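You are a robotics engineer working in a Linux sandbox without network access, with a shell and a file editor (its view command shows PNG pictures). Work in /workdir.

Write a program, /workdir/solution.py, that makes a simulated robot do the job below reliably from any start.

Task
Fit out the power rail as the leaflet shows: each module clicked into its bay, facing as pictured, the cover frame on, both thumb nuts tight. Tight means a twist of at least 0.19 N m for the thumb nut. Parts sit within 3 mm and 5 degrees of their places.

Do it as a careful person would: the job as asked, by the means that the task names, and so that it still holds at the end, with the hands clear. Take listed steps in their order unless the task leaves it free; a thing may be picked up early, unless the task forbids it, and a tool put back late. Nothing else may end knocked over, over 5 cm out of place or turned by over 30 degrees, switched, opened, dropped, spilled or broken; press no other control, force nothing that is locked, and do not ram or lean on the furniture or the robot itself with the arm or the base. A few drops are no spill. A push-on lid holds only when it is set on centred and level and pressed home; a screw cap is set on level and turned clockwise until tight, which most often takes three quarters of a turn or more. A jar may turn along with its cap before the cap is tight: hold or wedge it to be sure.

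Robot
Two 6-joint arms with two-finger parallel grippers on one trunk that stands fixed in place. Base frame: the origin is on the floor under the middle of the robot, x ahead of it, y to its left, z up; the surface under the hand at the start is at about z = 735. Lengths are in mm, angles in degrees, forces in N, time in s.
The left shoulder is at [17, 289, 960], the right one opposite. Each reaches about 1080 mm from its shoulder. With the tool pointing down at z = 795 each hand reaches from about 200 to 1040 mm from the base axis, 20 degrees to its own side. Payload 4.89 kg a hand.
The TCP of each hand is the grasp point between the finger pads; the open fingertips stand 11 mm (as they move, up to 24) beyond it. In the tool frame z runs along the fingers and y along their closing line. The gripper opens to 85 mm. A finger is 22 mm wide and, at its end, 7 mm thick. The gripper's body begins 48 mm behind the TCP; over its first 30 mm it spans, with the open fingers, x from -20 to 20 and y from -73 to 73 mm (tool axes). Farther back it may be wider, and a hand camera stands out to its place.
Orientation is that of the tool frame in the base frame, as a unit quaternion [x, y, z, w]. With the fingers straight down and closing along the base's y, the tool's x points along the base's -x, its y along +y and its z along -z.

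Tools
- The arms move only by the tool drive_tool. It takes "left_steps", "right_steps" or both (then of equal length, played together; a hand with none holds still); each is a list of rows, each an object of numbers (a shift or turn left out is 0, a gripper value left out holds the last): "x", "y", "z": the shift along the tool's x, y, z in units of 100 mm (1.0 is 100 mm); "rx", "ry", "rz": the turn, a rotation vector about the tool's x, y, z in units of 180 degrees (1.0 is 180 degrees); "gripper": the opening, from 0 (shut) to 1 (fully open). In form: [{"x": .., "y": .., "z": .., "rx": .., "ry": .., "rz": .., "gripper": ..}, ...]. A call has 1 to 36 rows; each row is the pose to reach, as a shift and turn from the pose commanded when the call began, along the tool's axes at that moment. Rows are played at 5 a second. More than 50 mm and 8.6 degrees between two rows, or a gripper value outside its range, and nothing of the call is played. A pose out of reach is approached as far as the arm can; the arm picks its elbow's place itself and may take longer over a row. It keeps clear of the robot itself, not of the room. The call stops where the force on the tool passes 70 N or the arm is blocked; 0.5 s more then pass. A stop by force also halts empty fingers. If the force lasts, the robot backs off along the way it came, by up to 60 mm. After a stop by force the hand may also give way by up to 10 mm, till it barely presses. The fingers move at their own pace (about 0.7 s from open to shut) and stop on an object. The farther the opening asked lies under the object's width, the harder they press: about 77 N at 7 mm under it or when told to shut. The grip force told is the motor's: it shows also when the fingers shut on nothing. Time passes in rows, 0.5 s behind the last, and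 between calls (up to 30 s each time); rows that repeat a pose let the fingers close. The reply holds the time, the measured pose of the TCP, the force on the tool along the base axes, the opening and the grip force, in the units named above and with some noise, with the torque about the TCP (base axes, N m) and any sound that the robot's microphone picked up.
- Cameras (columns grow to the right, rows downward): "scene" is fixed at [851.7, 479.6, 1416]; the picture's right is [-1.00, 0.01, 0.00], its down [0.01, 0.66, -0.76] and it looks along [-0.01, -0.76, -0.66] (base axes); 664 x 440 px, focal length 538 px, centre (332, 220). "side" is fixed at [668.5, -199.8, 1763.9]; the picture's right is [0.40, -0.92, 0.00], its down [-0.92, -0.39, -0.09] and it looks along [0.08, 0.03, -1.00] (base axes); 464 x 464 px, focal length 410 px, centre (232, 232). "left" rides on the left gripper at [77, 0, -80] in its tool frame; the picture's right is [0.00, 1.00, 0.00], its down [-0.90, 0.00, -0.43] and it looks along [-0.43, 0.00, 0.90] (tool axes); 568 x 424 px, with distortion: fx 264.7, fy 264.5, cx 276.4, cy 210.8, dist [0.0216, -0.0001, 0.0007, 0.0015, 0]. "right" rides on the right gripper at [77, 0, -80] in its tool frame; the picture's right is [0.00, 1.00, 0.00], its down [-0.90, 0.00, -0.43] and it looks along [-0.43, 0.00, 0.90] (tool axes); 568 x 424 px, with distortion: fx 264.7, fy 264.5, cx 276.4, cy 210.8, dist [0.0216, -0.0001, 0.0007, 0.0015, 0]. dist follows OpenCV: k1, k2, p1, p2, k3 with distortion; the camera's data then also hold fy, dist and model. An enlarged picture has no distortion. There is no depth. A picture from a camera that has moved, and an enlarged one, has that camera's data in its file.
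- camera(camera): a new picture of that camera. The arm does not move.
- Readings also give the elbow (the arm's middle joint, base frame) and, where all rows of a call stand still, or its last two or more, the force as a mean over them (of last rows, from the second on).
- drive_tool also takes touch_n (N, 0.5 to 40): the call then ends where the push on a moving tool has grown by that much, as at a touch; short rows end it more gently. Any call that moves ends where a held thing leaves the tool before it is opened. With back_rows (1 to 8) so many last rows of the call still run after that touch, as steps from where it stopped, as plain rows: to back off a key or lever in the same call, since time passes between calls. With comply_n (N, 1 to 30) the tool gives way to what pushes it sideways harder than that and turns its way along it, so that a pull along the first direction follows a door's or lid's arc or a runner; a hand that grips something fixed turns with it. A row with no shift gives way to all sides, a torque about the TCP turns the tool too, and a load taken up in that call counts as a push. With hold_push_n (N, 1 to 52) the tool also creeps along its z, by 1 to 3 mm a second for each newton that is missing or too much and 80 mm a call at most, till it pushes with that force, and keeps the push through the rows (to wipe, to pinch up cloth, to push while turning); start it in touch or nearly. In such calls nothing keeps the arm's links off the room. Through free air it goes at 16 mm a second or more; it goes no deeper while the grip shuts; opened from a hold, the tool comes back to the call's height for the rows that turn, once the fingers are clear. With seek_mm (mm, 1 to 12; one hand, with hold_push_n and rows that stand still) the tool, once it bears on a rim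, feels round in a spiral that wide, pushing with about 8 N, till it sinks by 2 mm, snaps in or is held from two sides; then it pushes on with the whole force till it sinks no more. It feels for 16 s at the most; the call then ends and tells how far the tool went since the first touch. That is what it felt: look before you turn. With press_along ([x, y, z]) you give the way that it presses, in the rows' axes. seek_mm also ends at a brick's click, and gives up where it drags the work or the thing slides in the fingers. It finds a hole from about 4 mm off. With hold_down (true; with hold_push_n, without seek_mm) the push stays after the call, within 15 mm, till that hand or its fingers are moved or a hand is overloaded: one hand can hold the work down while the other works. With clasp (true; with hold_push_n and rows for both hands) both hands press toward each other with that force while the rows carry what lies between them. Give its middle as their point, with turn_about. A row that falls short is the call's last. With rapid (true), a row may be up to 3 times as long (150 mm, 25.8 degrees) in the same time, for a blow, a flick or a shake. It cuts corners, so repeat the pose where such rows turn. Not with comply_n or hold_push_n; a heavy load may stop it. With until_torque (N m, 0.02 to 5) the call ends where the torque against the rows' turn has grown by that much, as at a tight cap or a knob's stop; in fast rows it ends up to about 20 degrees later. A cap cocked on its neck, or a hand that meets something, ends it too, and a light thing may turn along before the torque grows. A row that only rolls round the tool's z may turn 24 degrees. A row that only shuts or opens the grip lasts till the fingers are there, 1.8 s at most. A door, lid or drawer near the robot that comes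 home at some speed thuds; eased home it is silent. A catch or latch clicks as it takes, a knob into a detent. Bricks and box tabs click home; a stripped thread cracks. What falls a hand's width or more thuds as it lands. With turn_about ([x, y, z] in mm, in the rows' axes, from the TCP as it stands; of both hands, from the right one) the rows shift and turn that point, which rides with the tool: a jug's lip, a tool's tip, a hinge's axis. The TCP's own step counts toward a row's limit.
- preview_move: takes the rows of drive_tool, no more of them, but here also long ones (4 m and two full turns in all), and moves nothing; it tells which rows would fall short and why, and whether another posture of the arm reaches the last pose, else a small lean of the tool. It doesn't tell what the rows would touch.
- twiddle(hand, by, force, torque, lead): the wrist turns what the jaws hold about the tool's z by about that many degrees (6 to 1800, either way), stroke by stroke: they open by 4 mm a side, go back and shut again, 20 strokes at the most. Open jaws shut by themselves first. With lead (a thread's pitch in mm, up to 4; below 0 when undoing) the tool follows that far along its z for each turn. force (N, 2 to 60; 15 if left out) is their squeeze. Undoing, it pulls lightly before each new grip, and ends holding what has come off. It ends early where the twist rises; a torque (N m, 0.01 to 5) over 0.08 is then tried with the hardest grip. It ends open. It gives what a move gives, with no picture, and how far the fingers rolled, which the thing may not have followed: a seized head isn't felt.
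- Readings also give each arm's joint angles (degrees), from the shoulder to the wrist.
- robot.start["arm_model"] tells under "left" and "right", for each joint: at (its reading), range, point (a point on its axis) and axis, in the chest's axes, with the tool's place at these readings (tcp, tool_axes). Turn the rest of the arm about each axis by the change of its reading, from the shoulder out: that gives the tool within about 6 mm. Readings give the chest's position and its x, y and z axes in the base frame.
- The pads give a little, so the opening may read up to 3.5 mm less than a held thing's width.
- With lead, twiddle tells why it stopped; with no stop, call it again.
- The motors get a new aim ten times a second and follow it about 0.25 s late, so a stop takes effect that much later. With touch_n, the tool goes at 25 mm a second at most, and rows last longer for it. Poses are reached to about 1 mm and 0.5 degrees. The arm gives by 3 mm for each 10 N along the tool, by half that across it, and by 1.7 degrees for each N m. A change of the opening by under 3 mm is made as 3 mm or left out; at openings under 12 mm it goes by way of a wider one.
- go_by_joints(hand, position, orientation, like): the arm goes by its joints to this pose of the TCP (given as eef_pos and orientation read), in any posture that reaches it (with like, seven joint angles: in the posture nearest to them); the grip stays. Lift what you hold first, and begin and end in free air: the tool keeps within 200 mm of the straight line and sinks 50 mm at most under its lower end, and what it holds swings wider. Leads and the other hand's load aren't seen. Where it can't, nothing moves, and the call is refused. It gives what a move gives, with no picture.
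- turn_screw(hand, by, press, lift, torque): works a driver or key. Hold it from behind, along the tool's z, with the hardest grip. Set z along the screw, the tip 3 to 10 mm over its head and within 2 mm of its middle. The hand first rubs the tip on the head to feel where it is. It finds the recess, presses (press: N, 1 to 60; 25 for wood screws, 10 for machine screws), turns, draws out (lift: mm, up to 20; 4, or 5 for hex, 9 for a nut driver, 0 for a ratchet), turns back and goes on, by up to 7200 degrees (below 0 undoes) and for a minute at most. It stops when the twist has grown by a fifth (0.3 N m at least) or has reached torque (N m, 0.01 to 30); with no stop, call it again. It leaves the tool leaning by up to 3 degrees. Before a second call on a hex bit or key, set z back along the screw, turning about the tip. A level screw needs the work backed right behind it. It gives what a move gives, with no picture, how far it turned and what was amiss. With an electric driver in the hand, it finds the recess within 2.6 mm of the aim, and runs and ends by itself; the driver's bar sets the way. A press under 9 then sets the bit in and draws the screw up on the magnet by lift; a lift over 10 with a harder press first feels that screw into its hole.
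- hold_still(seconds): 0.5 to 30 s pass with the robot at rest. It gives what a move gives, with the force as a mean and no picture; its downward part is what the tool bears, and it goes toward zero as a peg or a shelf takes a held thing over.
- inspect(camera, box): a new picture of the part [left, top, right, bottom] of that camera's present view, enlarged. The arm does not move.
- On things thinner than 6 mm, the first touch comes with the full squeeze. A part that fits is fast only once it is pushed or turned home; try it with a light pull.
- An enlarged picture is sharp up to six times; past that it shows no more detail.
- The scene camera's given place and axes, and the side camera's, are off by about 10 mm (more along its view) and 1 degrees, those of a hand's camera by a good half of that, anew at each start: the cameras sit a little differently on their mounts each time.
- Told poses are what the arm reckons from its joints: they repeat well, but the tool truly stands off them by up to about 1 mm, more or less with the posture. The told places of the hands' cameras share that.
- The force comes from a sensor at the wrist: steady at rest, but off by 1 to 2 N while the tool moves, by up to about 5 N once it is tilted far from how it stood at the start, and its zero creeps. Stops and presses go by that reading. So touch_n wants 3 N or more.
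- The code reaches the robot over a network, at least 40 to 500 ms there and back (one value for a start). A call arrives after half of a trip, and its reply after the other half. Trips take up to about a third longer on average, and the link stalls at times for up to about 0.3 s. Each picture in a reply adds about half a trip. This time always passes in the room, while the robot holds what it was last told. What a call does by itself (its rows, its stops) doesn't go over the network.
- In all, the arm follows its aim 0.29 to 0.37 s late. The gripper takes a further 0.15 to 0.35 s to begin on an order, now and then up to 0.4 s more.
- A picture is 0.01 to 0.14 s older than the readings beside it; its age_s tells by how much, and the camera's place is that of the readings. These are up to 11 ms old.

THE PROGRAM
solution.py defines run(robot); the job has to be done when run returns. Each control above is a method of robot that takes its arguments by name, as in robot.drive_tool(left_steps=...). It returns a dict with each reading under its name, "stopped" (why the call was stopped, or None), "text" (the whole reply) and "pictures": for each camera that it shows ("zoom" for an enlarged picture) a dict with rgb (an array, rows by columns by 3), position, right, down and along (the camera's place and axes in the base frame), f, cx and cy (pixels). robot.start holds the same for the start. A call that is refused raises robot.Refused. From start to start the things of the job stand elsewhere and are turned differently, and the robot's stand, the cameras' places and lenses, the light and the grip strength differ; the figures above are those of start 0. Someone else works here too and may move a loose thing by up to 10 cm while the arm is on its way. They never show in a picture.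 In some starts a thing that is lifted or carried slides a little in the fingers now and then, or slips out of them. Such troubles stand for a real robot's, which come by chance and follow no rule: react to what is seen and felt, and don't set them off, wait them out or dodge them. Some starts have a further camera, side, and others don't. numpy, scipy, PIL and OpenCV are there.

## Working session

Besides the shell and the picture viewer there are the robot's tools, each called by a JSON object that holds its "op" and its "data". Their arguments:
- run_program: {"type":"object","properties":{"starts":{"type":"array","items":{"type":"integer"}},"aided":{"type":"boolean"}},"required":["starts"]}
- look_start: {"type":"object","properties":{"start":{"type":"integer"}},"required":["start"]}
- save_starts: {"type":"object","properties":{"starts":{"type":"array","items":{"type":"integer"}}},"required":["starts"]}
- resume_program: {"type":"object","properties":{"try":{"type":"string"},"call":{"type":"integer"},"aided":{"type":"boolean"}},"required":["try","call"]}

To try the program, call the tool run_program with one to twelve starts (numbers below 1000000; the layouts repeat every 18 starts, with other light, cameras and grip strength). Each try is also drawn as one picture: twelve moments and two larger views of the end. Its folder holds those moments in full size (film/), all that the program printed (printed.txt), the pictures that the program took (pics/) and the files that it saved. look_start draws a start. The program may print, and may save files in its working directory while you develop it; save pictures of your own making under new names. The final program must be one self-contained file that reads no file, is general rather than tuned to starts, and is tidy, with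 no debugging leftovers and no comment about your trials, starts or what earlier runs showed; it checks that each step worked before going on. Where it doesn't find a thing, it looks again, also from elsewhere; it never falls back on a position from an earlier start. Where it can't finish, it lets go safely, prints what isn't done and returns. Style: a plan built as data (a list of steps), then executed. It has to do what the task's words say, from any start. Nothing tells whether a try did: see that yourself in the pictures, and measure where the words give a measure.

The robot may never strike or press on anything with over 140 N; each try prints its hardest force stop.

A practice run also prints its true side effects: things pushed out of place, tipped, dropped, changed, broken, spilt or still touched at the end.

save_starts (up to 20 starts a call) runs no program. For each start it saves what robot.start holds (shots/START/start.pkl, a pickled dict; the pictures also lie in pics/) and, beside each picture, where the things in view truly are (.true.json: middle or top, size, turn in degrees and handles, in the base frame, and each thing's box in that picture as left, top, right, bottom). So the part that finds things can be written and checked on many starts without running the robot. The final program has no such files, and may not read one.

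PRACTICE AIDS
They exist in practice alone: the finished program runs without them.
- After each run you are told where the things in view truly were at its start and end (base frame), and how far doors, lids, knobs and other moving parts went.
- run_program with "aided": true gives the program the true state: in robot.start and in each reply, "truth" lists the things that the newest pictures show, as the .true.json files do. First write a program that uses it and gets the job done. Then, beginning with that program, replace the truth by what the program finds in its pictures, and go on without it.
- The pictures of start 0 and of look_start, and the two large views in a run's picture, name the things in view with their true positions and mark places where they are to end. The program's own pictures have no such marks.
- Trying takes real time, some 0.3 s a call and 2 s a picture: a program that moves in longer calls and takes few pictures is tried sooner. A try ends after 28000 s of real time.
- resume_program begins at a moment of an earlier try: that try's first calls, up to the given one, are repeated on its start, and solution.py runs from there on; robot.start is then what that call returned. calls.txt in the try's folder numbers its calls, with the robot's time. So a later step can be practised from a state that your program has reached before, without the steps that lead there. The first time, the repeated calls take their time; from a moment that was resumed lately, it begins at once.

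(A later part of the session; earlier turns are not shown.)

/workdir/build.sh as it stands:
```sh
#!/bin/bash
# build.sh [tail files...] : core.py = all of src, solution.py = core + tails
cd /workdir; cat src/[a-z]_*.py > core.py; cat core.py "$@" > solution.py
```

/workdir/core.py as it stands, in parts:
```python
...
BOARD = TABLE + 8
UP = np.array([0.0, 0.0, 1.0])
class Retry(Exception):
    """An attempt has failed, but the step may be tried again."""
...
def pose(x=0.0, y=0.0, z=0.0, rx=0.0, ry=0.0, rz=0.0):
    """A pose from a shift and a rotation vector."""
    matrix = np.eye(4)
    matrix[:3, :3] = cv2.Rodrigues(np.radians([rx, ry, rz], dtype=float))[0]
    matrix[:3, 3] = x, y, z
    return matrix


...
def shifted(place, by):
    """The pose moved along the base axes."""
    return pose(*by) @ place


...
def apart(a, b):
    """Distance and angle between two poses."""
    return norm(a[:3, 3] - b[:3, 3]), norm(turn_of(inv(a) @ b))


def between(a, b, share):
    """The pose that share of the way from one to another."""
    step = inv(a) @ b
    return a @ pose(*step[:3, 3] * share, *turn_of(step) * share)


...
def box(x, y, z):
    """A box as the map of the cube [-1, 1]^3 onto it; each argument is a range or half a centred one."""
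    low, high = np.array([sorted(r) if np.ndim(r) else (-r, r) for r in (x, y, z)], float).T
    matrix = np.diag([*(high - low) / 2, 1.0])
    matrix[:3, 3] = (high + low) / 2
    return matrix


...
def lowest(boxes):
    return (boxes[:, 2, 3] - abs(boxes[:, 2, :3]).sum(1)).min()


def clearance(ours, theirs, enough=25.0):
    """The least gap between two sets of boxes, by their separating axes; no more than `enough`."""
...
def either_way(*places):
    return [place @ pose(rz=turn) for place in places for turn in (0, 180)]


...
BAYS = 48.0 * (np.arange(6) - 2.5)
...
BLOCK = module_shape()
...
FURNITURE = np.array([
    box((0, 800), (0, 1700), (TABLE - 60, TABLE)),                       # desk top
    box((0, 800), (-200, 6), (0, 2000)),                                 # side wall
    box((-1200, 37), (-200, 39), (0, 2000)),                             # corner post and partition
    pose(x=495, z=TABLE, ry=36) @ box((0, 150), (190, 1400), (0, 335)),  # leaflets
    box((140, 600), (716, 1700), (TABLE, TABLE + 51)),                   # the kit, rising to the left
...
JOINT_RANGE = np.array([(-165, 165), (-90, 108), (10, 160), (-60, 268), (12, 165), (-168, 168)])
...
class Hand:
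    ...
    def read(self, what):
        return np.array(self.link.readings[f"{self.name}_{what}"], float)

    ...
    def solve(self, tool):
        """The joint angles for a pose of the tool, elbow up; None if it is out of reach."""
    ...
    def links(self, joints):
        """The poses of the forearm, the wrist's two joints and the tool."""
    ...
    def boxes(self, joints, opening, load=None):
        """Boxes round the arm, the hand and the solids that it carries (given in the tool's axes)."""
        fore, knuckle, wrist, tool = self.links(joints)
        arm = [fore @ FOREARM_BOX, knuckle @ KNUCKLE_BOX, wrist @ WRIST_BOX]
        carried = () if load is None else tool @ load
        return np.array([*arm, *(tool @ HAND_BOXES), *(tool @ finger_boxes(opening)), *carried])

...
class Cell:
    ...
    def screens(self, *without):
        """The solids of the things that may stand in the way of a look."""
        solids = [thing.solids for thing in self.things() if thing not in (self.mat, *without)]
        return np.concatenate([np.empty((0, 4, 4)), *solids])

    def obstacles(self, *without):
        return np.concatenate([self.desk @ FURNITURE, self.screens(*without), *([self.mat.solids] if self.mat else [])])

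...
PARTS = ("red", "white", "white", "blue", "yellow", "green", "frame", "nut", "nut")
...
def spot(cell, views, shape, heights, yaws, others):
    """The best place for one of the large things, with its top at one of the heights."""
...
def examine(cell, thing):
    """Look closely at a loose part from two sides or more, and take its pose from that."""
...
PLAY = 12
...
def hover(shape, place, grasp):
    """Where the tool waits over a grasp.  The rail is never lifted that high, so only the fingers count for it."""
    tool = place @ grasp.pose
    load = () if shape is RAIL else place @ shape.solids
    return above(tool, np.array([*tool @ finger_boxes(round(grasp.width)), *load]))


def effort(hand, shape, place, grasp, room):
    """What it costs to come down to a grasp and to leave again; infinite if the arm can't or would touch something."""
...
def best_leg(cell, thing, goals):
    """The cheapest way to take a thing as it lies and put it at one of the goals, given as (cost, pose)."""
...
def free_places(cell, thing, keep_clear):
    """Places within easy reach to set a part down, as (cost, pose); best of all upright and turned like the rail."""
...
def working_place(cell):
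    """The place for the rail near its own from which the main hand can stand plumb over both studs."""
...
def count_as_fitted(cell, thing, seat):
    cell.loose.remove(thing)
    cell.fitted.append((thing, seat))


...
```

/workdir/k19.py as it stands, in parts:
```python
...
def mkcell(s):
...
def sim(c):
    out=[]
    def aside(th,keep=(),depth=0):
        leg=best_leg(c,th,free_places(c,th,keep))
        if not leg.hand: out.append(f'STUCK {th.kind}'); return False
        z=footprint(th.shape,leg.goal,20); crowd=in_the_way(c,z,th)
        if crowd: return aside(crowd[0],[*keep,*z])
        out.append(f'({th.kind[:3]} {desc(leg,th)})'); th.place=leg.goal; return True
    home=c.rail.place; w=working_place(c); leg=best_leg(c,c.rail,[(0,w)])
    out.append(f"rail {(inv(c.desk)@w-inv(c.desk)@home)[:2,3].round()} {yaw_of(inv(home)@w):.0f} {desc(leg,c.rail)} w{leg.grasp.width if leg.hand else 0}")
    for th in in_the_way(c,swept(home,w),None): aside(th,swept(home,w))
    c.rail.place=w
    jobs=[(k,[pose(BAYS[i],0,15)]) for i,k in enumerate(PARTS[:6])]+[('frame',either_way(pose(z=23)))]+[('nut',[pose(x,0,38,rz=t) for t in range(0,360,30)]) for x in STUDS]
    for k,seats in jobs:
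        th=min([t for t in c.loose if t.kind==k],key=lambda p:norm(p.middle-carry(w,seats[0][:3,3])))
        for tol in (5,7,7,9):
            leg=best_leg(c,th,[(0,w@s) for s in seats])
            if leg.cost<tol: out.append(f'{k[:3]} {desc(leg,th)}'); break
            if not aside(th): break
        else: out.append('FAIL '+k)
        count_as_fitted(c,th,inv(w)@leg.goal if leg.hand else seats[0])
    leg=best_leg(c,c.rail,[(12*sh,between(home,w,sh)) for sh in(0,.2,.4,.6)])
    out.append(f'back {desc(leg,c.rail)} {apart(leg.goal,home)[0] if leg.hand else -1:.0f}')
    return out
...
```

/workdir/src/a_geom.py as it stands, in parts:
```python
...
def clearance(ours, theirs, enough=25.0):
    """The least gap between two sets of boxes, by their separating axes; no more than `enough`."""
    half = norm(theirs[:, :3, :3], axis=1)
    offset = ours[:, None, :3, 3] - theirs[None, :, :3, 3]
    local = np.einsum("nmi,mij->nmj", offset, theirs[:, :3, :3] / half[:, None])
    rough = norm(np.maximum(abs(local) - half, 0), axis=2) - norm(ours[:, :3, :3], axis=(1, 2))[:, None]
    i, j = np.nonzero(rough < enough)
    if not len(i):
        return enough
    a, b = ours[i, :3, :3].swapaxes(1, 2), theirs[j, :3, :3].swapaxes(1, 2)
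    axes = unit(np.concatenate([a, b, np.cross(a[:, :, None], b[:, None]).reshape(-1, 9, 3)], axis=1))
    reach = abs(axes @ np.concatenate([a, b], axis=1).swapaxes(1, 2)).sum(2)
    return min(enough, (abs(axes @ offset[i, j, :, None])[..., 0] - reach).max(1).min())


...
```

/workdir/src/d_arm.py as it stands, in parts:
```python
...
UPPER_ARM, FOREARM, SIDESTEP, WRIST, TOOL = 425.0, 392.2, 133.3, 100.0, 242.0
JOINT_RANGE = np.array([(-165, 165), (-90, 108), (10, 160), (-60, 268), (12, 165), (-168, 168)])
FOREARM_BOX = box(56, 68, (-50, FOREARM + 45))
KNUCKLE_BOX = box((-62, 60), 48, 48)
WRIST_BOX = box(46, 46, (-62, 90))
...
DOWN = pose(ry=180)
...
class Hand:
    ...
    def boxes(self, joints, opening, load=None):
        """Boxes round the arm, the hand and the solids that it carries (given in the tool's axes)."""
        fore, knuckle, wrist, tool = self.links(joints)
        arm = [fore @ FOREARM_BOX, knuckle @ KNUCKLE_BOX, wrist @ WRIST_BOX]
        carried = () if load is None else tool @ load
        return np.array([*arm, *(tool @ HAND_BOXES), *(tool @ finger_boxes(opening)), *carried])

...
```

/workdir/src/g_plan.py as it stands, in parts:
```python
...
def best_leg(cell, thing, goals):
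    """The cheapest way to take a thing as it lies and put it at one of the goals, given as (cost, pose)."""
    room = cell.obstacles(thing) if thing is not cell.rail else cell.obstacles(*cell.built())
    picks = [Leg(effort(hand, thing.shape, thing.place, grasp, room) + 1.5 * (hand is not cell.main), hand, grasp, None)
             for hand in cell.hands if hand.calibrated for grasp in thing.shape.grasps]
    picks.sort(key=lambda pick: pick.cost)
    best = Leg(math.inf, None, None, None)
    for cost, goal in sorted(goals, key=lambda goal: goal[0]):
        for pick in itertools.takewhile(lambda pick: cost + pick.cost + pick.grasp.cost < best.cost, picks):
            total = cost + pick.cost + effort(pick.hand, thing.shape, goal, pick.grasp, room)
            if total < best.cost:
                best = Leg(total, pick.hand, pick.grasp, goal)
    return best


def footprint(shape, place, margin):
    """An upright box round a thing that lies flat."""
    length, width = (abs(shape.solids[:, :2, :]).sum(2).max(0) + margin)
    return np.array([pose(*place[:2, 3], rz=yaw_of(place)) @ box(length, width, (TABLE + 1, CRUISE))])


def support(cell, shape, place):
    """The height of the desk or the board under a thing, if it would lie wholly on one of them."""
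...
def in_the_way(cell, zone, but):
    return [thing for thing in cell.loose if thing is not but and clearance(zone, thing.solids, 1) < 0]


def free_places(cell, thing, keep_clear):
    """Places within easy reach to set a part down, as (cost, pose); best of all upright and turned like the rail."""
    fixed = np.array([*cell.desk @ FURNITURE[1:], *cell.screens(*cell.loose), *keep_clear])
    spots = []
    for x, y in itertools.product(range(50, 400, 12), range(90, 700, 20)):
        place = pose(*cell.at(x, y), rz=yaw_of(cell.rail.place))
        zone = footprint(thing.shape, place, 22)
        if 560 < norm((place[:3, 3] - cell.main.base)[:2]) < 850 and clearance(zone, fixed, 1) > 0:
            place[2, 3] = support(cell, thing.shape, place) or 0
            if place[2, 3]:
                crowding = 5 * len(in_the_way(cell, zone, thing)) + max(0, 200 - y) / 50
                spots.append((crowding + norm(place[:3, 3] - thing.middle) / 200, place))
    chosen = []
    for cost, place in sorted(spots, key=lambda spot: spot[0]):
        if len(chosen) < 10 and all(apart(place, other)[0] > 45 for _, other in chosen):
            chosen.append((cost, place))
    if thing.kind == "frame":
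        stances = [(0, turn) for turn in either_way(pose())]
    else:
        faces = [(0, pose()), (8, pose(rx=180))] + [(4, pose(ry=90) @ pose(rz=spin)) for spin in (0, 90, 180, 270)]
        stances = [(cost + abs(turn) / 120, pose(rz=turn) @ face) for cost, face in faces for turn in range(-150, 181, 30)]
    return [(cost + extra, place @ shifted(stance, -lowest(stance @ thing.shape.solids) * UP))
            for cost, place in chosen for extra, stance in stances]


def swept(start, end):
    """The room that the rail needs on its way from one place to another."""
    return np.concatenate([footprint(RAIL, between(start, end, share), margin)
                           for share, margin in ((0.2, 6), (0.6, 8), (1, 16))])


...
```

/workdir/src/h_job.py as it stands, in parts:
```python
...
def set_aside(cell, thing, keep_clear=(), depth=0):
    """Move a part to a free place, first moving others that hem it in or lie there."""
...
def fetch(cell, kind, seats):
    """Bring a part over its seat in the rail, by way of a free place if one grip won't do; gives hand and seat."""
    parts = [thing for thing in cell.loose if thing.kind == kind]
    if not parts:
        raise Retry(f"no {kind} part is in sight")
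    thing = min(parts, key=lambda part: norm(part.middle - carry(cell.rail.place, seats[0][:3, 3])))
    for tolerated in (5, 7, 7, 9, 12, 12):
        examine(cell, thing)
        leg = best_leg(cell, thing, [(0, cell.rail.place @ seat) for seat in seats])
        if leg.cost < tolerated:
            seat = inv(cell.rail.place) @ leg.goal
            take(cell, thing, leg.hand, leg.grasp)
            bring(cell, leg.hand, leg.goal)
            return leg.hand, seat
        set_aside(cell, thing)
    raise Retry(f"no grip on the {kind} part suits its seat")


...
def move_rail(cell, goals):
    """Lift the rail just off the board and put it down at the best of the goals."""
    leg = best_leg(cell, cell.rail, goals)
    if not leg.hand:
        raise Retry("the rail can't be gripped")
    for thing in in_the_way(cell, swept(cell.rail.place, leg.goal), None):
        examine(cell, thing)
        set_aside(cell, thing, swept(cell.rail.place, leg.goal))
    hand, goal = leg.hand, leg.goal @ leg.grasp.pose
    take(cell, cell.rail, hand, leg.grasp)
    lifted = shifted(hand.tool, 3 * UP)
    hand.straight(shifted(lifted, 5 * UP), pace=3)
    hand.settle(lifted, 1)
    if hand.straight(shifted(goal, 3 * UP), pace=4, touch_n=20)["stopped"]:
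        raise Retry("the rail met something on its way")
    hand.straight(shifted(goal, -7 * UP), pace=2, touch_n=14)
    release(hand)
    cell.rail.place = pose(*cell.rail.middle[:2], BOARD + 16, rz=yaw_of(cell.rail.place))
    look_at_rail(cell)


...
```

```bash
cd /workdir && cat > k21.py <<'E'
from k19 import *
NAMES=['fore','knuckle','wrist','hand','back','camera','f1-','f1+','f2-','f2+','f3-','f3+','body']
def why(c,hand,shape,place,grasp,room):
    tool=place@grasp.pose
    j=hand.solve(tool)
    if j is None:
        old=JOINT_RANGE.copy(); JOINT_RANGE[:]=(-999,999); j=hand.solve(tool); JOINT_RANGE[:]=old
        return f'noIK {None if j is None else j.round()}'
    top=hover(shape,place,grasp); out=[]
    for sh in (0,.3,.65,1):
        jj=hand.solve(between(tool,top,sh))
        if jj is None: return f'noIK at {sh} {j.round()}'
        B=hand.boxes(jj,round(grasp.width)+PLAY)
        g=[(clearance(B[i:i+1],room[k:k+1]),i,k) for i in range(len(B)) for k in range(len(room))]
        m=min(g); out.append(f'{m[0]:.1f}:{NAMES[m[1]]}/{m[2]}')
    return f'{j.round()} '+' '.join(out)
if __name__=='__main__':
    c=mkcell(0); w=working_place(c); c.rail.place=w
    for bay in range(6):
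        P=w@pose(BAYS[bay],0,15)
        for g in BLOCK.grasps:
            t=P@g.pose
            if t[2,2]<-.999 and g.cost<.3 and abs(g.pose[1,1])>.9: print(bay,g.cost,t[:3,0].round(1),why(c,c.main,BLOCK,P,g,c.obstacles()))
E
python3 k21.py
```

```text
0 0 [-0.2  1.  -0. ] [ 15.  65.  40. 106.  90.  93.] -0.4:f2-/9 6.7:f1-/25 25.0:fore/0 25.0:fore/0
0 0.2 [-0.2  1.  -0. ] [ 15.  65.  40. 105.  90.  93.] 4.2:f1+/10 16.3:f1-/25 25.0:fore/0 25.0:fore/0
0 0 [ 0.2 -1.  -0. ] [ 15.  65.  40. 106.  90. -87.] -0.4:f2-/10 6.7:f1+/25 25.0:fore/0 25.0:fore/0
0 0.2 [ 0.2 -1.  -0. ] [ 15.  65.  40. 105.  90. -87.] 4.2:f1-/10 16.2:f1+/25 25.0:fore/0 25.0:fore/0
1 0 [-0.2  1.  -0. ] [ 12.  64.  44. 107.  90.  90.] -0.2:f2-/9 11.2:f1-/9 25.0:fore/0 25.0:fore/0
1 0.2 [-0.2  1.  -0. ] [ 12.  63.  43. 106.  90.  90.] 4.2:f1-/9 22.3:f1-/13 25.0:fore/0 25.0:fore/0
1 0 [ 0.2 -1.  -0. ] [ 12.  64.  44. 107.  90. -90.] -0.1:f2-/10 11.2:f1-/10 25.0:fore/0 25.0:fore/0
1 0.2 [ 0.2 -1.  -0. ] [ 12.  63.  43. 106.  90. -90.] 4.2:f1-/10 22.3:f1-/13 25.0:fore/0 25.0:fore/0
2 0 [-0.2  1.  -0. ] [  9.  63.  46. 109.  90.  87.] -0.1:f2-/9 11.2:f1-/9 25.0:fore/0 25.0:fore/0
2 0.2 [-0.2  1.  -0. ] [  9.  62.  46. 108.  90.  87.] 4.2:f1+/10 22.2:f1-/14 25.0:fore/0 25.0:fore/0
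2 0 [ 0.2 -1.  -0. ] [  9.  63.  46. 109.  90. -93.] -0.1:f2-/10 11.2:f1-/10 25.0:fore/0 25.0:fore/0
2 0.2 [ 0.2 -1.  -0. ] [  9.  62.  46. 108.  90. -93.] 4.2:f1-/10 22.2:f1-/14 25.0:fore/0 25.0:fore/0
3 0 [-0.2  1.  -0. ] [  6.  62.  47. 109.  90.  84.] -0.5:f2+/10 11.2:f1-/9 25.0:fore/0 25.0:fore/0
3 0.2 [-0.2  1.  -0. ] [  6.  61.  47. 108.  90.  84.] 4.2:f1-/9 22.2:f1-/15 25.0:fore/0 25.0:fore/0
3 0 [ 0.2 -1.  -0. ] [  6.  62.  47. 109.  90. -96.] -0.6:f2+/9 11.2:f1-/10 25.0:fore/0 25.0:fore/0
3 0.2 [ 0.2 -1.  -0. ] [  6.  61.  47. 108.  90. -96.] 4.2:f1-/10 22.2:f1-/15 25.0:fore/0 25.0:fore/0
4 0 [-0.2  1.  -0. ] [  2.  62.  48. 109.  90.  80.] -0.5:f2+/10 11.2:f1+/10 25.0:fore/0 25.0:fore/0
4 0.2 [-0.2  1.  -0. ] [  2.  61.  47. 108.  90.  80.] 4.2:f1-/9 22.2:f1-/16 25.0:fore/0 25.0:fore/0
4 0 [ 0.2 -1.  -0. ] [   2.   62.   48.  109.   90. -100.] -0.7:f2+/9 11.2:f1-/10 25.0:fore/0 25.0:fore/0
4 0.2 [ 0.2 -1.  -0. ] [   2.   61.   47.  108.   90. -100.] 4.2:f1-/10 22.2:f1-/16 25.0:fore/0 25.0:fore/0
5 0 [-0.2  1.  -0. ] [ -1.  62.  47. 109.  90.  77.] -0.1:f2-/9 11.2:f1-/9 25.0:fore/0 25.0:fore/0
5 0.2 [-0.2  1.  -0. ] [ -1.  62.  47. 108.  90.  77.] 4.2:f1-/9 22.2:f1-/17 25.0:fore/0 25.0:fore/0
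5 0 [ 0.2 -1.  -0. ] [  -1.   62.   47.  109.   90. -103.] -0.3:f2+/9 11.2:f1-/10 25.0:fore/0 25.0:fore/0
5 0.2 [ 0.2 -1.  -0. ] [  -1.   62.   47.  108.   90. -103.] 4.2:f1-/10 22.2:f1-/12 25.0:fore/0 25.0:fore/0
```

```bash
cd /workdir && cat > k22.py <<'E'
from k21 import *
c=mkcell(0); w=working_place(c); c.rail.place=w
for i,k in enumerate(PARTS[:4]):
    th=[t for t in c.loose if t.kind==k][0]; count_as_fitted(c,th,pose(BAYS[i],0,15))
th=[t for t in c.loose if t.kind=='yellow'][0]
for n in range(2):
    leg=best_leg(c,th,free_places(c,th,())); th.place=leg.goal; print(th.place.round(1))
P=w@pose(BAYS[4],0,15)
for g in BLOCK.grasps:
    t=P@g.pose
    if t[2,2]<-.999 and g.cost<.3 and abs(g.pose[1,1])>.9: print(g.cost,t[:3,0].round(1),why(c,c.main,BLOCK,P,g,c.obstacles(th)),'\n   ',why(c,c.main,BLOCK,th.place,g,c.obstacles(th)), effort(c.main,BLOCK,P,g,c.obstacles(th)),effort(c.main,BLOCK,th.place,g,c.obstacles(th)))
E
python3 k22.py
```

```text
[[ 2.00e-01  1.00e+00  0.00e+00  7.01e+02]
 [-1.00e+00  2.00e-01  0.00e+00  5.50e+01]
 [ 0.00e+00  0.00e+00  1.00e+00  7.54e+02]
 [ 0.00e+00  0.00e+00  0.00e+00  1.00e+00]]
[[ 2.00e-01  1.00e+00  0.00e+00  7.01e+02]
 [-1.00e+00  2.00e-01  0.00e+00  5.50e+01]
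 [ 0.00e+00  0.00e+00  1.00e+00  7.54e+02]
 [ 0.00e+00  0.00e+00  0.00e+00  1.00e+00]]
0 [-0.2  1.  -0. ] [  2.  62.  48. 109.  90.  80.] -0.5:f2+/10 11.2:f1+/10 15.0:f1+/38 25.0:fore/0 
    [ 27.  55.  65. 120.  90. 105.] -4.0:f1+/24 -2.1:f2+/24 19.2:f1+/24 25.0:fore/0 inf inf
0.2 [-0.2  1.  -0. ] [  2.  61.  47. 108.  90.  80.] 4.2:f1-/9 15.0:f1-/38 25.0:fore/0 25.0:fore/0 
    [ 27.  54.  65. 119.  90. 105.] -1.4:f2+/24 2.2:f1+/24 25.0:fore/0 25.0:fore/0 0.5000000000000007 inf
0 [ 0.2 -1.  -0. ] [   2.   62.   48.  109.   90. -100.] -0.7:f2+/9 11.2:f1-/10 15.0:f1-/38 25.0:fore/0 
    [ 27.  55.  65. 120.  90. -75.] -2.2:f1-/24 -2.9:f1-/24 19.2:f1-/24 25.0:fore/0 inf inf
0.2 [ 0.2 -1.  -0. ] [   2.   61.   47.  108.   90. -100.] 4.2:f1-/10 15.0:f1+/38 25.0:fore/0 25.0:fore/0 
    [ 27.  54.  65. 119.  90. -75.] -0.4:f2-/24 2.2:f1-/24 25.0:fore/0 25.0:fore/0 0.5 inf
```

```bash
cd /workdir && python3 - <<'E'
import re
p='src/a_geom.py'; s=open(p).read()
s=s.replace("np.cross(a[:, :, None], b[:, None]).reshape(-1, 9, 3)], axis=1))","np.cross(a[:, :, None], b[:, None]).reshape(-1, 9, 3) + 1e-6], axis=1))")
open(p,'w').write(s)
p='src/g_plan.py'; s=open(p).read()
s=s.replace("cost + pick.cost + pick.grasp.cost < best.cost","cost + pick.cost < best.cost")
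open(p,'w').write(s)
E
cat > allk19.sh <<'E'
cd /workdir; ./build.sh; python3 k19.py 0 1 2 3 4 5 6 7 8 > /tmp/a.txt 2>&1 & python3 k19.py 9 10 11 12 13 14 15 16 17 > /tmp/b.txt 2>&1; wait; cat /tmp/a.txt /tmp/b.txt
E
bash allk19.sh
```

```text
0 5s rail [-40. -15.] 12 r0.9/0/0 w58 (whi r0.5/0/0) red r0.7/0/0 whi r0.7/0/0 (whi r3.8/15/15) whi r4.7/15/15 blu r4.6/13/15 (yel l2.4/0/0) yel r0.7/0/0 gre r0.7/0/0 STUCK frame nut r0.2/0/0 nut r4.5/30/30 back r0.9/0/0 0
1 6s rail [ -5. -45.] 6 r0.0/0/0 w58 red r1.2/0/0 whi r2.0/0/0 (whi r3.3/19/30) whi r4.8/15/15 (blu r4.2/30/30) blu r0.7/0/0 yel r0.7/0/0 gre r1.4/13/0 (fra r7.2/15/15) fra r0.5/0/0 nut r1.2/0/0 nut r4.1/15/15 back r0.0/0/0 0
2 4s rail [-40. -15.] 12 r0.9/0/0 w58 red r0.7/0/0 (whi l2.2/0/0) whi r0.7/0/0 whi r4.7/15/15 (blu r6.1/45/45) blu r4.7/15/15 yel r1.2/11/0 gre r4.7/15/15 STUCK frame nut r0.2/0/0 nut r4.5/30/30 back r0.9/0/0 0
3 5s rail [-40. -45.] 0 r0.0/0/0 w58 (red r0.9/0/0) red r0.7/0/0 whi r1.4/14/0 whi r0.7/0/0 (blu r1.9/18/15) blu r0.7/0/0 yel r0.7/0/0 gre r0.7/0/0 (fra r6.3/15/15) fra r0.5/0/0 nut r0.2/0/0 nut r4.5/30/30 back r0.0/0/0 0
4 5s rail [ -5. -15.] 9 r0.0/0/0 w58 red r0.7/0/0 whi r0.7/0/0 (whi r3.8/30/30) whi r0.7/0/0 blu r0.7/0/0 yel r1.4/13/0 (gre r5.8/45/45) gre r0.7/0/0 (fra r7.1/15/15) fra r0.5/0/0 nut r0.2/0/0 nut r2.2/15/15 back r0.0/0/0 0
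5 5s rail [-85. -45.] 3 NONE w0 (whi r0.6/0/0) (blu r0.7/0/0) (gre r0.6/0/0) (red r3.8/30/30) red r4.7/15/15 whi r0.7/0/0 whi r1.6/0/0 blu r0.7/0/0 yel r0.7/0/0 gre r0.7/0/0 (fra r8.0/30/30) fra r0.5/0/0 nut r0.4/0/0 nut r0.2/0/0 back r1.7/15/15 0
6 4s rail [-40. -15.] 12 r0.9/0/0 w58 (blu r1.9/15/15) red r0.7/0/0 whi r1.3/11/0 STUCK white blu r4.7/15/15 yel r0.7/0/0 gre r0.7/0/0 STUCK frame nut r2.2/15/15 nut r0.2/0/0 back r0.9/0/0 0
7 5s rail [-25. -30.] 12 r0.9/0/0 w58 red r0.7/0/0 (whi r9.0/45/45) whi r0.7/0/0 (whi r1.7/15/15) whi r4.7/15/15 blu r0.7/0/0 yel r0.7/0/0 gre r1.4/13/0 STUCK frame nut r0.5/0/0 nut r0.2/0/0 back r0.9/0/0 0
8 4s rail [-50.  15.] 12 r0.9/0/0 w58 (red r0.5/0/0) red r0.7/0/0 (whi r7.3/45/45) whi r0.7/0/0 whi r0.7/0/0 STUCK blue yel r0.7/0/0 gre r1.1/0/0 STUCK frame nut l1.7/0/0 nut r0.2/0/0 back r0.9/0/0 0
9 5s rail [ -5. -30.] 9 r0.0/0/0 w58 red r0.7/0/0 whi r0.7/0/0 (whi r2.8/15/15) whi r0.7/0/0 (blu r5.7/39/45) blu r4.7/15/15 yel r1.2/10/0 gre r0.7/0/0 (fra l13.2/45/45) fra r0.5/0/0 nut r2.2/15/15 nut r0.2/0/0 back r0.0/0/0 0
10 6s rail [-25. -15.] 9 r0.0/0/0 w58 (red r3.4/18/30) red r0.7/0/0 whi r1.5/15/0 whi r0.7/0/0 blu r0.7/0/0 yel r1.1/9/0 gre r0.7/0/0 (fra r8.0/15/15) fra r0.5/0/0 (nut r7.0/30/30) nut r0.2/0/0 nut r2.2/15/15 back r0.0/0/0 0
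11 4s rail [-25. -15.] 3 r0.0/0/0 w58 red r1.5/13/0 whi r0.8/0/0 whi r0.7/0/0 blu r4.7/15/15 yel r0.7/0/0 gre r0.7/0/0 (fra r7.1/15/15) fra r0.5/0/0 nut r1.1/0/0 nut r1.9/0/0 back r0.0/0/0 0
12 4s rail [-30.   0.] 12 r0.9/0/0 w58 (red r3.7/17/30) red r1.1/0/0 whi r1.5/0/0 whi r0.7/0/0 (blu r2.2/15/15) blu r4.7/15/15 yel r0.7/0/0 gre r0.7/0/0 STUCK frame nut r1.2/0/0 nut r4.5/30/30 back r0.9/0/0 0
13 5s rail [-35. -30.] 3 r0.0/0/0 w58 red r1.3/13/0 whi r1.3/12/0 whi r4.6/13/15 (blu r5.2/39/45) blu r4.7/15/15 yel r0.7/0/0 gre r0.7/0/0 (fra r6.3/15/15) fra r0.5/0/0 nut l3.7/15/15 nut r4.5/30/30 back r0.0/0/0 0
14 5s rail [-45.   0.] 12 r0.9/0/0 w58 (red r3.7/38/30) red r5.5/15/15 STUCK white whi r4.7/15/15 STUCK blue yel r1.5/15/0 gre r0.7/0/0 STUCK frame nut r3.7/15/15 nut r0.2/0/0 back r0.9/0/0 0
15 5s rail [0. 0.] -6 l0.0/0/0 w58 red l0.7/0/0 whi l0.9/0/0 (whi l5.9/30/30) whi l0.7/0/0 blu l0.7/0/0 yel l1.3/12/0 gre l0.7/0/0 fra l0.5/0/0 nut l0.2/0/0 nut l0.2/0/0 back l0.0/0/0 0
16 7s rail [-35. -60.] 0 r0.9/0/0 w58 red r0.9/0/0 whi r4.7/15/15 whi r0.7/0/0 STUCK blue yel r0.7/0/0 (gre l9.2/45/45) gre r0.7/0/0 (fra r8.2/15/15) fra r0.5/0/0 nut r1.3/0/0 (nut r4.1/0/0) (nut r4.1/0/0) (nut r4.1/0/0) (nut r4.1/0/0) FAIL nut back r0.9/0/0 0
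17 5s rail [-40. -15.] 12 r0.9/0/0 w58 red r0.7/0/0 (whi r4.6/30/30) whi r0.7/0/0 (whi r3.6/30/30) whi r4.7/15/15 (blu r5.8/30/30) blu r4.7/15/15 yel r0.7/0/0 gre r0.7/0/0 STUCK frame nut r2.2/15/15 nut r2.2/15/15 back r0.9/0/0 0
```

```bash
cd /workdir && cat > k22.py <<'E'
from k21 import *
c=mkcell(0); w=working_place(c); c.rail.place=w
for i,k in enumerate(PARTS[:2]):
    th=[t for t in c.loose if t.kind==k][0]; count_as_fitted(c,th,pose(BAYS[i],0,15))
th=[t for t in c.loose if t.kind=='white'][0]
for n in range(1):
    leg=best_leg(c,th,free_places(c,th,())); th.place=leg.goal; print(th.place.round(1).tolist())
P=w@pose(BAYS[2],0,15)
for g in BLOCK.grasps:
    t=P@g.pose
    if t[2,2]<-.999 and g.cost<.3 and abs(g.pose[1,1])>.9: print(g.cost,t[:3,0].round(1),why(c,c.main,BLOCK,P,g,c.obstacles(th)),'\n   ',why(c,c.main,BLOCK,th.place,g,c.obstacles(th)), effort(c.main,BLOCK,P,g,c.obstacles(th)),effort(c.main,BLOCK,th.place,g,c.obstacles(th)))
E
python3 k22.py
```

```text
[[0.2, 1.0, 0.0, 833.0], [-1.0, 0.2, 0.0, -385.0], [0.0, 0.0, 1.0, 762.0], [0.0, 0.0, 0.0, 1.0]]
0 [-0.2  1.  -0. ] [  9.  63.  46. 109.  90.  87.] -1.0:f1-/9 11.2:f1-/9 15.0:f1-/38 25.0:fore/0 
    [ -7.  51.  71. 122.  90.  71.] -5.5:fore/2 -5.5:fore/2 -5.5:fore/2 -5.5:fore/2 inf inf
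0.2 [-0.2  1.  -0. ] [  9.  62.  46. 108.  90.  87.] 4.2:f1-/9 15.0:f1-/38 25.0:fore/0 25.0:fore/0 
    [ -7.  50.  71. 121.  90.  71.] -5.5:fore/2 -5.5:fore/2 -5.5:fore/2 -5.5:fore/2 0.5000000000000142 inf
0 [ 0.2 -1.  -0. ] [  9.  63.  46. 109.  90. -93.] -1.0:f1+/9 11.2:f1-/10 15.0:f1+/38 25.0:fore/0 
    [  -7.   51.   71.  122.   90. -109.] -5.5:fore/2 -5.5:fore/2 -5.5:fore/2 -5.5:fore/2 inf inf
0.2 [ 0.2 -1.  -0. ] [  9.  62.  46. 108.  90. -93.] 4.2:f1-/10 15.0:f1+/38 25.0:fore/0 25.0:fore/0 
    [  -7.   50.   71.  121.   90. -109.] -5.5:fore/2 -5.5:fore/2 -5.5:fore/2 -5.5:fore/2 0.5000000000000107 inf
```

```bash
cd /workdir && cat >> k22.py <<'E'
h=c.main; print(h.base, c.link.robot.start['arm_model']['right']['point'], h.joints)
j=h.solve(th.place@g.pose) 
for g in BLOCK.grasps:
    t=th.place@g.pose
    if t[2,2]<-.999 and g.cost<.3 and abs(g.pose[1,1])>.9: break
j=h.solve(t); print(t.round(1),j); print([l[:3,3].round() for l in h.links(j)]); print(c.obstacles(th)[2].round()); print(h.boxes(j,56)[0].round())
E
python3 k22.py | tail -22
```

```text
    [ -7.  51.  71. 122.  90.  71.] -5.5:fore/2 -5.5:fore/2 -5.5:fore/2 -5.5:fore/2 inf inf
0.2 [-0.2  1.  -0. ] [  9.  62.  46. 108.  90.  87.] 4.2:f1-/9 15.0:f1-/38 25.0:fore/0 25.0:fore/0 
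    [ -7.  50.  71. 121.  90.  71.] -5.5:fore/2 -5.5:fore/2 -5.5:fore/2 -5.5:fore/2 0.5000000000000142 inf
0 [ 0.2 -1.  -0. ] [  9.  63.  46. 109.  90. -93.] -1.0:f1+/9 11.2:f1-/10 15.0:f1+/38 25.0:fore/0 
    [  -7.   51.   71.  122.   90. -109.] -5.5:fore/2 -5.5:fore/2 -5.5:fore/2 -5.5:fore/2 inf inf
0.2 [ 0.2 -1.  -0. ] [  9.  62.  46. 108.  90. -93.] 4.2:f1-/10 15.0:f1+/38 25.0:fore/0 25.0:fore/0 
    [  -7.   50.   71.  121.   90. -109.] -5.5:fore/2 -5.5:fore/2 -5.5:fore/2 -5.5:fore/2 0.5000000000000107 inf
[  60.  -419.9  960. ] [[60.0, -420.0, 0.0], [77.4, -283.1, 0.0], [77.4, -283.1, 0.0], [145.4, -423.8, 416.4], [517.2, -471.1, 301.4], [533.2, -345.1, 301.4], [632.6, -358.0, 201.7]] [ -7.2  11.6  95.5 107.2  90.2  -7.2]
[[-2.00e-01  1.00e+00  0.00e+00  8.33e+02]
 [ 1.00e+00  2.00e-01 -0.00e+00 -3.85e+02]
 [-0.00e+00  0.00e+00 -1.00e+00  7.76e+02]
 [ 0.00e+00  0.00e+00  0.00e+00  1.00e+00]] [ -7.33472216  51.04211813  71.19660059 122.23871872  90.
  70.66527784]
[array([ 388., -462., 1227.]), array([ 734., -372., 1018.]), array([ 833., -385., 1018.]), array([ 833., -385.,  776.])]
[[ 618.    0.    0.   10.]
 [   0.  120.    0. -676.]
 [   0.    0. 1000. 1000.]
 [   0.    0.    0.    1.]]
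[[-3.000e+01  9.000e+00  2.040e+02  5.500e+02]
 [ 4.000e+00  6.700e+01 -2.600e+01 -4.830e+02]
 [-4.700e+01  0.000e+00 -1.300e+02  1.124e+03]
 [ 0.000e+00  0.000e+00  0.000e+00  1.000e+00]]
```

```bash
cd /workdir && python3 - <<'E'
p='src/d_arm.py'; s=open(p).read()
s=s.replace("FOREARM_BOX = box(56, 68, (-50, FOREARM + 45))\n","FOREARM_BOXES = np.array([box(60, 60, 60), box(45, 42, (0, FOREARM)), box(42, 57, (FOREARM - 42, FOREARM + 42))])\n")
s=s.replace("arm = [fore @ FOREARM_BOX, knuckle","arm = [*fore @ FOREARM_BOXES, knuckle")
open(p,'w').write(s)
p='src/g_plan.py'; s=open(p).read()
old=s[s.index("def free_places"):s.index("def swept")]
new='''def is_handy(cell, place):
    """Whether the main hand can stand plumb over a place with ease."""
    joints = cell.main.solve(pose(*place[:2, 3], BOARD + 30, rz=90) @ DOWN)
    return (joints is not None and 40 < joints[2] < 110
            and clearance(cell.main.boxes(joints, 60), cell.desk @ FURNITURE[1:4]) > 15)


def free_places(cell, thing, keep_clear):
    """Places within easy reach to set a part down, as (cost, pose); best of all upright."""
    fixed = np.array([*cell.desk @ FURNITURE[1:], *cell.screens(*cell.loose), *keep_clear])
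    spots = []
    for x, y in itertools.product(range(50, 400, 12), range(150, 700, 20)):
        place = cell.desk @ pose(x, y, rz=90)
        zone = footprint(thing.shape, place, 22)
        if clearance(zone, fixed, 1) > 0 and is_handy(cell, place):
            place[2, 3] = support(cell, thing.shape, place) or 0
            if place[2, 3]:
                crowding = 5 * len(in_the_way(cell, zone, thing))
                spots.append((crowding + norm(place[:3, 3] - thing.middle) / 200, place))
    chosen = []
    for cost, place in sorted(spots, key=lambda spot: spot[0]):
        if len(chosen) < 10 and all(apart(place, other)[0] > 45 for _, other in chosen):
            chosen.append((cost, place))
    if thing.kind == "frame":
        stances = [(0, turn) for turn in either_way(pose())]
    else:
        faces = [(0, pose()), (18, pose(rx=180))] + [(9, pose(ry=90) @ pose(rz=spin)) for spin in (0, 90, 180, 270)]
        stances = [(cost + (turn % 90) / 200, pose(rz=turn) @ face) for cost, face in faces for turn in range(0, 360, 30)]
    return [(cost + extra, place @ shifted(stance, -lowest(stance @ thing.shape.solids) * UP))
            for cost, place in chosen for extra, stance in stances]


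'''
s=s.replace(old,new)
open(p,'w').write(s)
p='src/h_job.py'; s=open(p).read()
s=s.replace('''    leg = best_leg(cell, cell.rail, goals)
    if not leg.hand:
        raise Retry("the rail can't be gripped")
    for thing in in_the_way(cell, swept(cell.rail.place, leg.goal), None):
        examine(cell, thing)
        set_aside(cell, thing, swept(cell.rail.place, leg.goal))
''','''    lane = swept(cell.rail.place, goals[0][1])
    for thing in in_the_way(cell, lane, None):
        examine(cell, thing)
        set_aside(cell, thing, lane)
    leg = best_leg(cell, cell.rail, goals)
    if not leg.hand:
        raise Retry("the rail can't be gripped")
''')
s=s.replace("for tolerated in (5, 7, 7, 9, 12, 12):","for tolerated in (3, 5, 7, 9, 12, 12):")
open(p,'w').write(s)
p='k19.py'; s=open(p).read()
s=s.replace('''    home=c.rail.place; w=working_place(c); leg=best_leg(c,c.rail,[(0,w)])
''','''    home=c.rail.place; w=working_place(c)
    for th in in_the_way(c,swept(home,w),None): aside(th,swept(home,w))
    leg=best_leg(c,c.rail,[(0,w)])
''').replace("    for th in in_the_way(c,swept(home,w),None): aside(th,swept(home,w))\n    c.rail.place=w","    c.rail.place=w").replace("(5,7,7,9)","(3,5,7,9)")
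open(p,'w').write(s)
p='k21.py'; s=open(p).read()
s=s.replace("NAMES=['fore',","NAMES=['elbow','fore','housing',")
open(p,'w').write(s)
E
bash allk19.sh
```

```text
0 7s (whi r0.5/0/0) rail [-40. -15.] 12 r0.9/0/0 w58 red r0.7/0/0 whi r0.7/0/0 (whi r3.9/15/15) whi r0.7/0/0 (blu r1.6/13/15) blu r0.7/0/0 (yel l2.4/0/0) yel r0.7/0/0 gre r0.7/0/0 (fra r8.2/15/15) fra r0.5/0/0 nut r0.2/0/0 (nut r5.0/30/30) nut r0.2/0/0 back r0.9/0/0 0
1 5s rail [ -5. -45.] 6 r0.0/0/0 w58 red r1.2/0/0 whi r2.0/0/0 (whi r2.8/19/30) whi r0.7/0/0 (blu r3.7/30/30) blu r0.7/0/0 yel r0.7/0/0 gre r1.4/13/0 (fra r7.3/15/15) fra r0.5/0/0 nut r1.2/0/0 nut r2.5/15/15 back r0.0/0/0 0
2 6s rail [-40. -15.] 12 r0.9/0/0 w58 red r0.7/0/0 (whi l1.8/0/0) whi r0.7/0/0 whi r0.8/0/0 (blu r4.2/30/30) blu r0.7/0/0 yel r1.2/11/0 gre r0.7/0/0 (fra r9.1/15/15) fra r0.5/0/0 nut r0.2/0/0 (nut r5.4/30/30) nut r0.2/0/0 back r0.9/0/0 0
3 6s (red r0.9/0/0) rail [-40. -45.] 0 r0.0/0/0 w58 red r0.7/0/0 whi r1.4/14/0 whi r0.7/0/0 (blu r1.1/14/0) blu r0.7/0/0 yel r0.7/0/0 gre r0.7/0/0 (fra r6.3/15/15) fra r0.5/0/0 nut r0.2/0/0 (nut r5.5/30/30) nut r0.2/0/0 back r0.0/0/0 0
4 5s rail [ -5. -15.] 9 r0.0/0/0 w58 red r0.7/0/0 whi r0.7/0/0 (whi r3.6/30/30) whi r0.7/0/0 blu r0.7/0/0 yel r1.4/13/0 (gre r5.3/45/45) gre r0.7/0/0 (fra r7.2/15/15) fra r0.5/0/0 nut r0.2/0/0 nut r0.2/0/0 back r0.0/0/0 0
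5 4s (whi r0.6/0/0) (blu r0.6/0/0) (gre r0.5/0/0) rail [-85. -45.] 3 r1.7/15/15 w58 (red r2.3/17/15) red r0.7/0/0 whi r0.7/0/0 whi r1.6/0/0 blu r0.7/0/0 yel r0.7/0/0 gre r0.7/0/0 (fra r8.0/30/30) fra r0.5/0/0 nut r0.2/0/0 nut r0.2/0/0 back r1.7/15/15 0
6 4s (blu r0.7/0/0) rail [-40. -15.] 12 r0.9/0/0 w58 red r0.7/0/0 whi r1.3/11/0 STUCK white blu r0.7/0/0 yel r0.7/0/0 gre r0.7/0/0 (fra r8.3/15/15) fra r0.5/0/0 nut r2.2/15/15 nut r0.2/0/0 back r0.9/0/0 0
7 4s rail [-25. -30.] 12 r0.9/0/0 w58 red r0.7/0/0 (whi r8.6/45/45) whi r0.7/0/0 whi r0.9/0/0 blu r0.7/0/0 yel r0.7/0/0 gre r1.4/13/0 (fra r8.7/15/15) fra r0.5/0/0 nut r0.5/0/0 nut r0.2/0/0 back r0.9/0/0 0
8 4s (red r0.5/0/0) rail [-50.  15.] 12 r0.9/0/0 w58 red r0.7/0/0 (whi r7.5/45/45) whi r0.7/0/0 whi r0.7/0/0 STUCK blue yel r0.7/0/0 gre r0.7/0/0 STUCK frame nut l1.7/0/0 nut r0.2/0/0 back r0.9/0/0 0
9 5s rail [ -5. -30.] 9 r0.0/0/0 w58 red r0.7/0/0 whi r0.7/0/0 (whi r1.8/15/15) whi r0.7/0/0 (blu r4.8/39/45) blu r0.7/0/0 yel r1.2/10/0 gre r0.7/0/0 (fra r7.7/15/15) fra r0.5/0/0 nut r2.2/15/15 nut r0.2/0/0 back r0.0/0/0 0
10 5s rail [-25. -15.] 9 r0.0/0/0 w58 (red r2.7/18/30) red r0.7/0/0 whi r1.5/15/0 whi r0.7/0/0 blu r0.7/0/0 yel r1.1/9/0 gre r0.7/0/0 (fra r7.9/15/15) fra r0.5/0/0 (nut r6.5/30/30) nut r0.2/0/0 nut r2.2/15/15 back r0.0/0/0 0
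11 4s rail [-25. -15.] 3 r0.0/0/0 w58 red r1.5/13/0 whi r0.8/0/0 whi r0.7/0/0 blu r0.7/0/0 yel r0.7/0/0 gre r0.7/0/0 (fra r7.2/15/15) fra r0.5/0/0 nut r1.1/0/0 nut r1.9/0/0 back r0.0/0/0 0
12 6s rail [-30.   0.] 12 r0.9/0/0 w58 (red r2.9/17/30) red r1.1/0/0 whi r1.5/0/0 whi r0.7/0/0 (blu r1.8/15/15) blu r0.7/0/0 yel r0.7/0/0 gre r0.7/0/0 (fra r6.9/15/15) fra r0.5/0/0 nut r1.2/0/0 (nut r5.2/30/30) nut r0.2/0/0 back r0.9/0/0 0
13 9s rail [-35. -30.] 3 r0.0/0/0 w58 red r1.3/13/0 whi r1.3/12/0 (whi r1.7/13/15) whi r0.7/0/0 (blu r4.7/39/45) blu r0.7/0/0 yel r0.7/0/0 gre r0.7/0/0 (fra r6.3/15/15) fra r0.5/0/0 (nut l4.3/15/15) nut r0.2/0/0 nut r2.2/15/15 back r0.0/0/0 0
14 6s rail [-45.   0.] 12 r0.9/0/0 w58 (red r1.7/11/15) red r0.7/0/0 STUCK white whi r0.7/0/0 STUCK blue yel r1.5/15/0 gre r0.7/0/0 (fra r8.1/15/15) fra r0.5/0/0 (nut l3.9/0/0) nut r0.2/0/0 nut r0.2/0/0 back r0.9/0/0 0
15 4s rail [0. 0.] -6 l0.0/0/0 w58 red l0.7/0/0 whi l0.9/0/0 (whi l5.3/30/30) whi l0.7/0/0 blu l0.7/0/0 yel l1.3/12/0 gre l0.7/0/0 fra l0.5/0/0 nut l0.2/0/0 nut l0.2/0/0 back l0.0/0/0 0
16 6s rail [-35. -60.] 0 r0.9/0/0 w58 red r0.9/0/0 (whi l2.0/0/0) whi r0.7/0/0 whi r0.7/0/0 STUCK blue yel r0.7/0/0 (gre l9.1/45/45) gre r0.7/0/0 (fra r8.2/15/15) fra r0.5/0/0 nut r1.3/0/0 (nut r7.2/30/60) nut r0.2/0/0 back r0.9/0/0 0
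17 6s rail [-40. -15.] 12 r0.9/0/0 w58 red r0.7/0/0 (whi l4.4/15/15) whi r0.7/0/0 (whi r3.5/30/30) whi r0.7/0/0 (blu r5.7/30/30) blu r0.7/0/0 yel r0.7/0/0 gre r0.7/0/0 STUCK frame nut r2.2/15/15 nut r2.2/15/15 back r0.9/0/0 0
```

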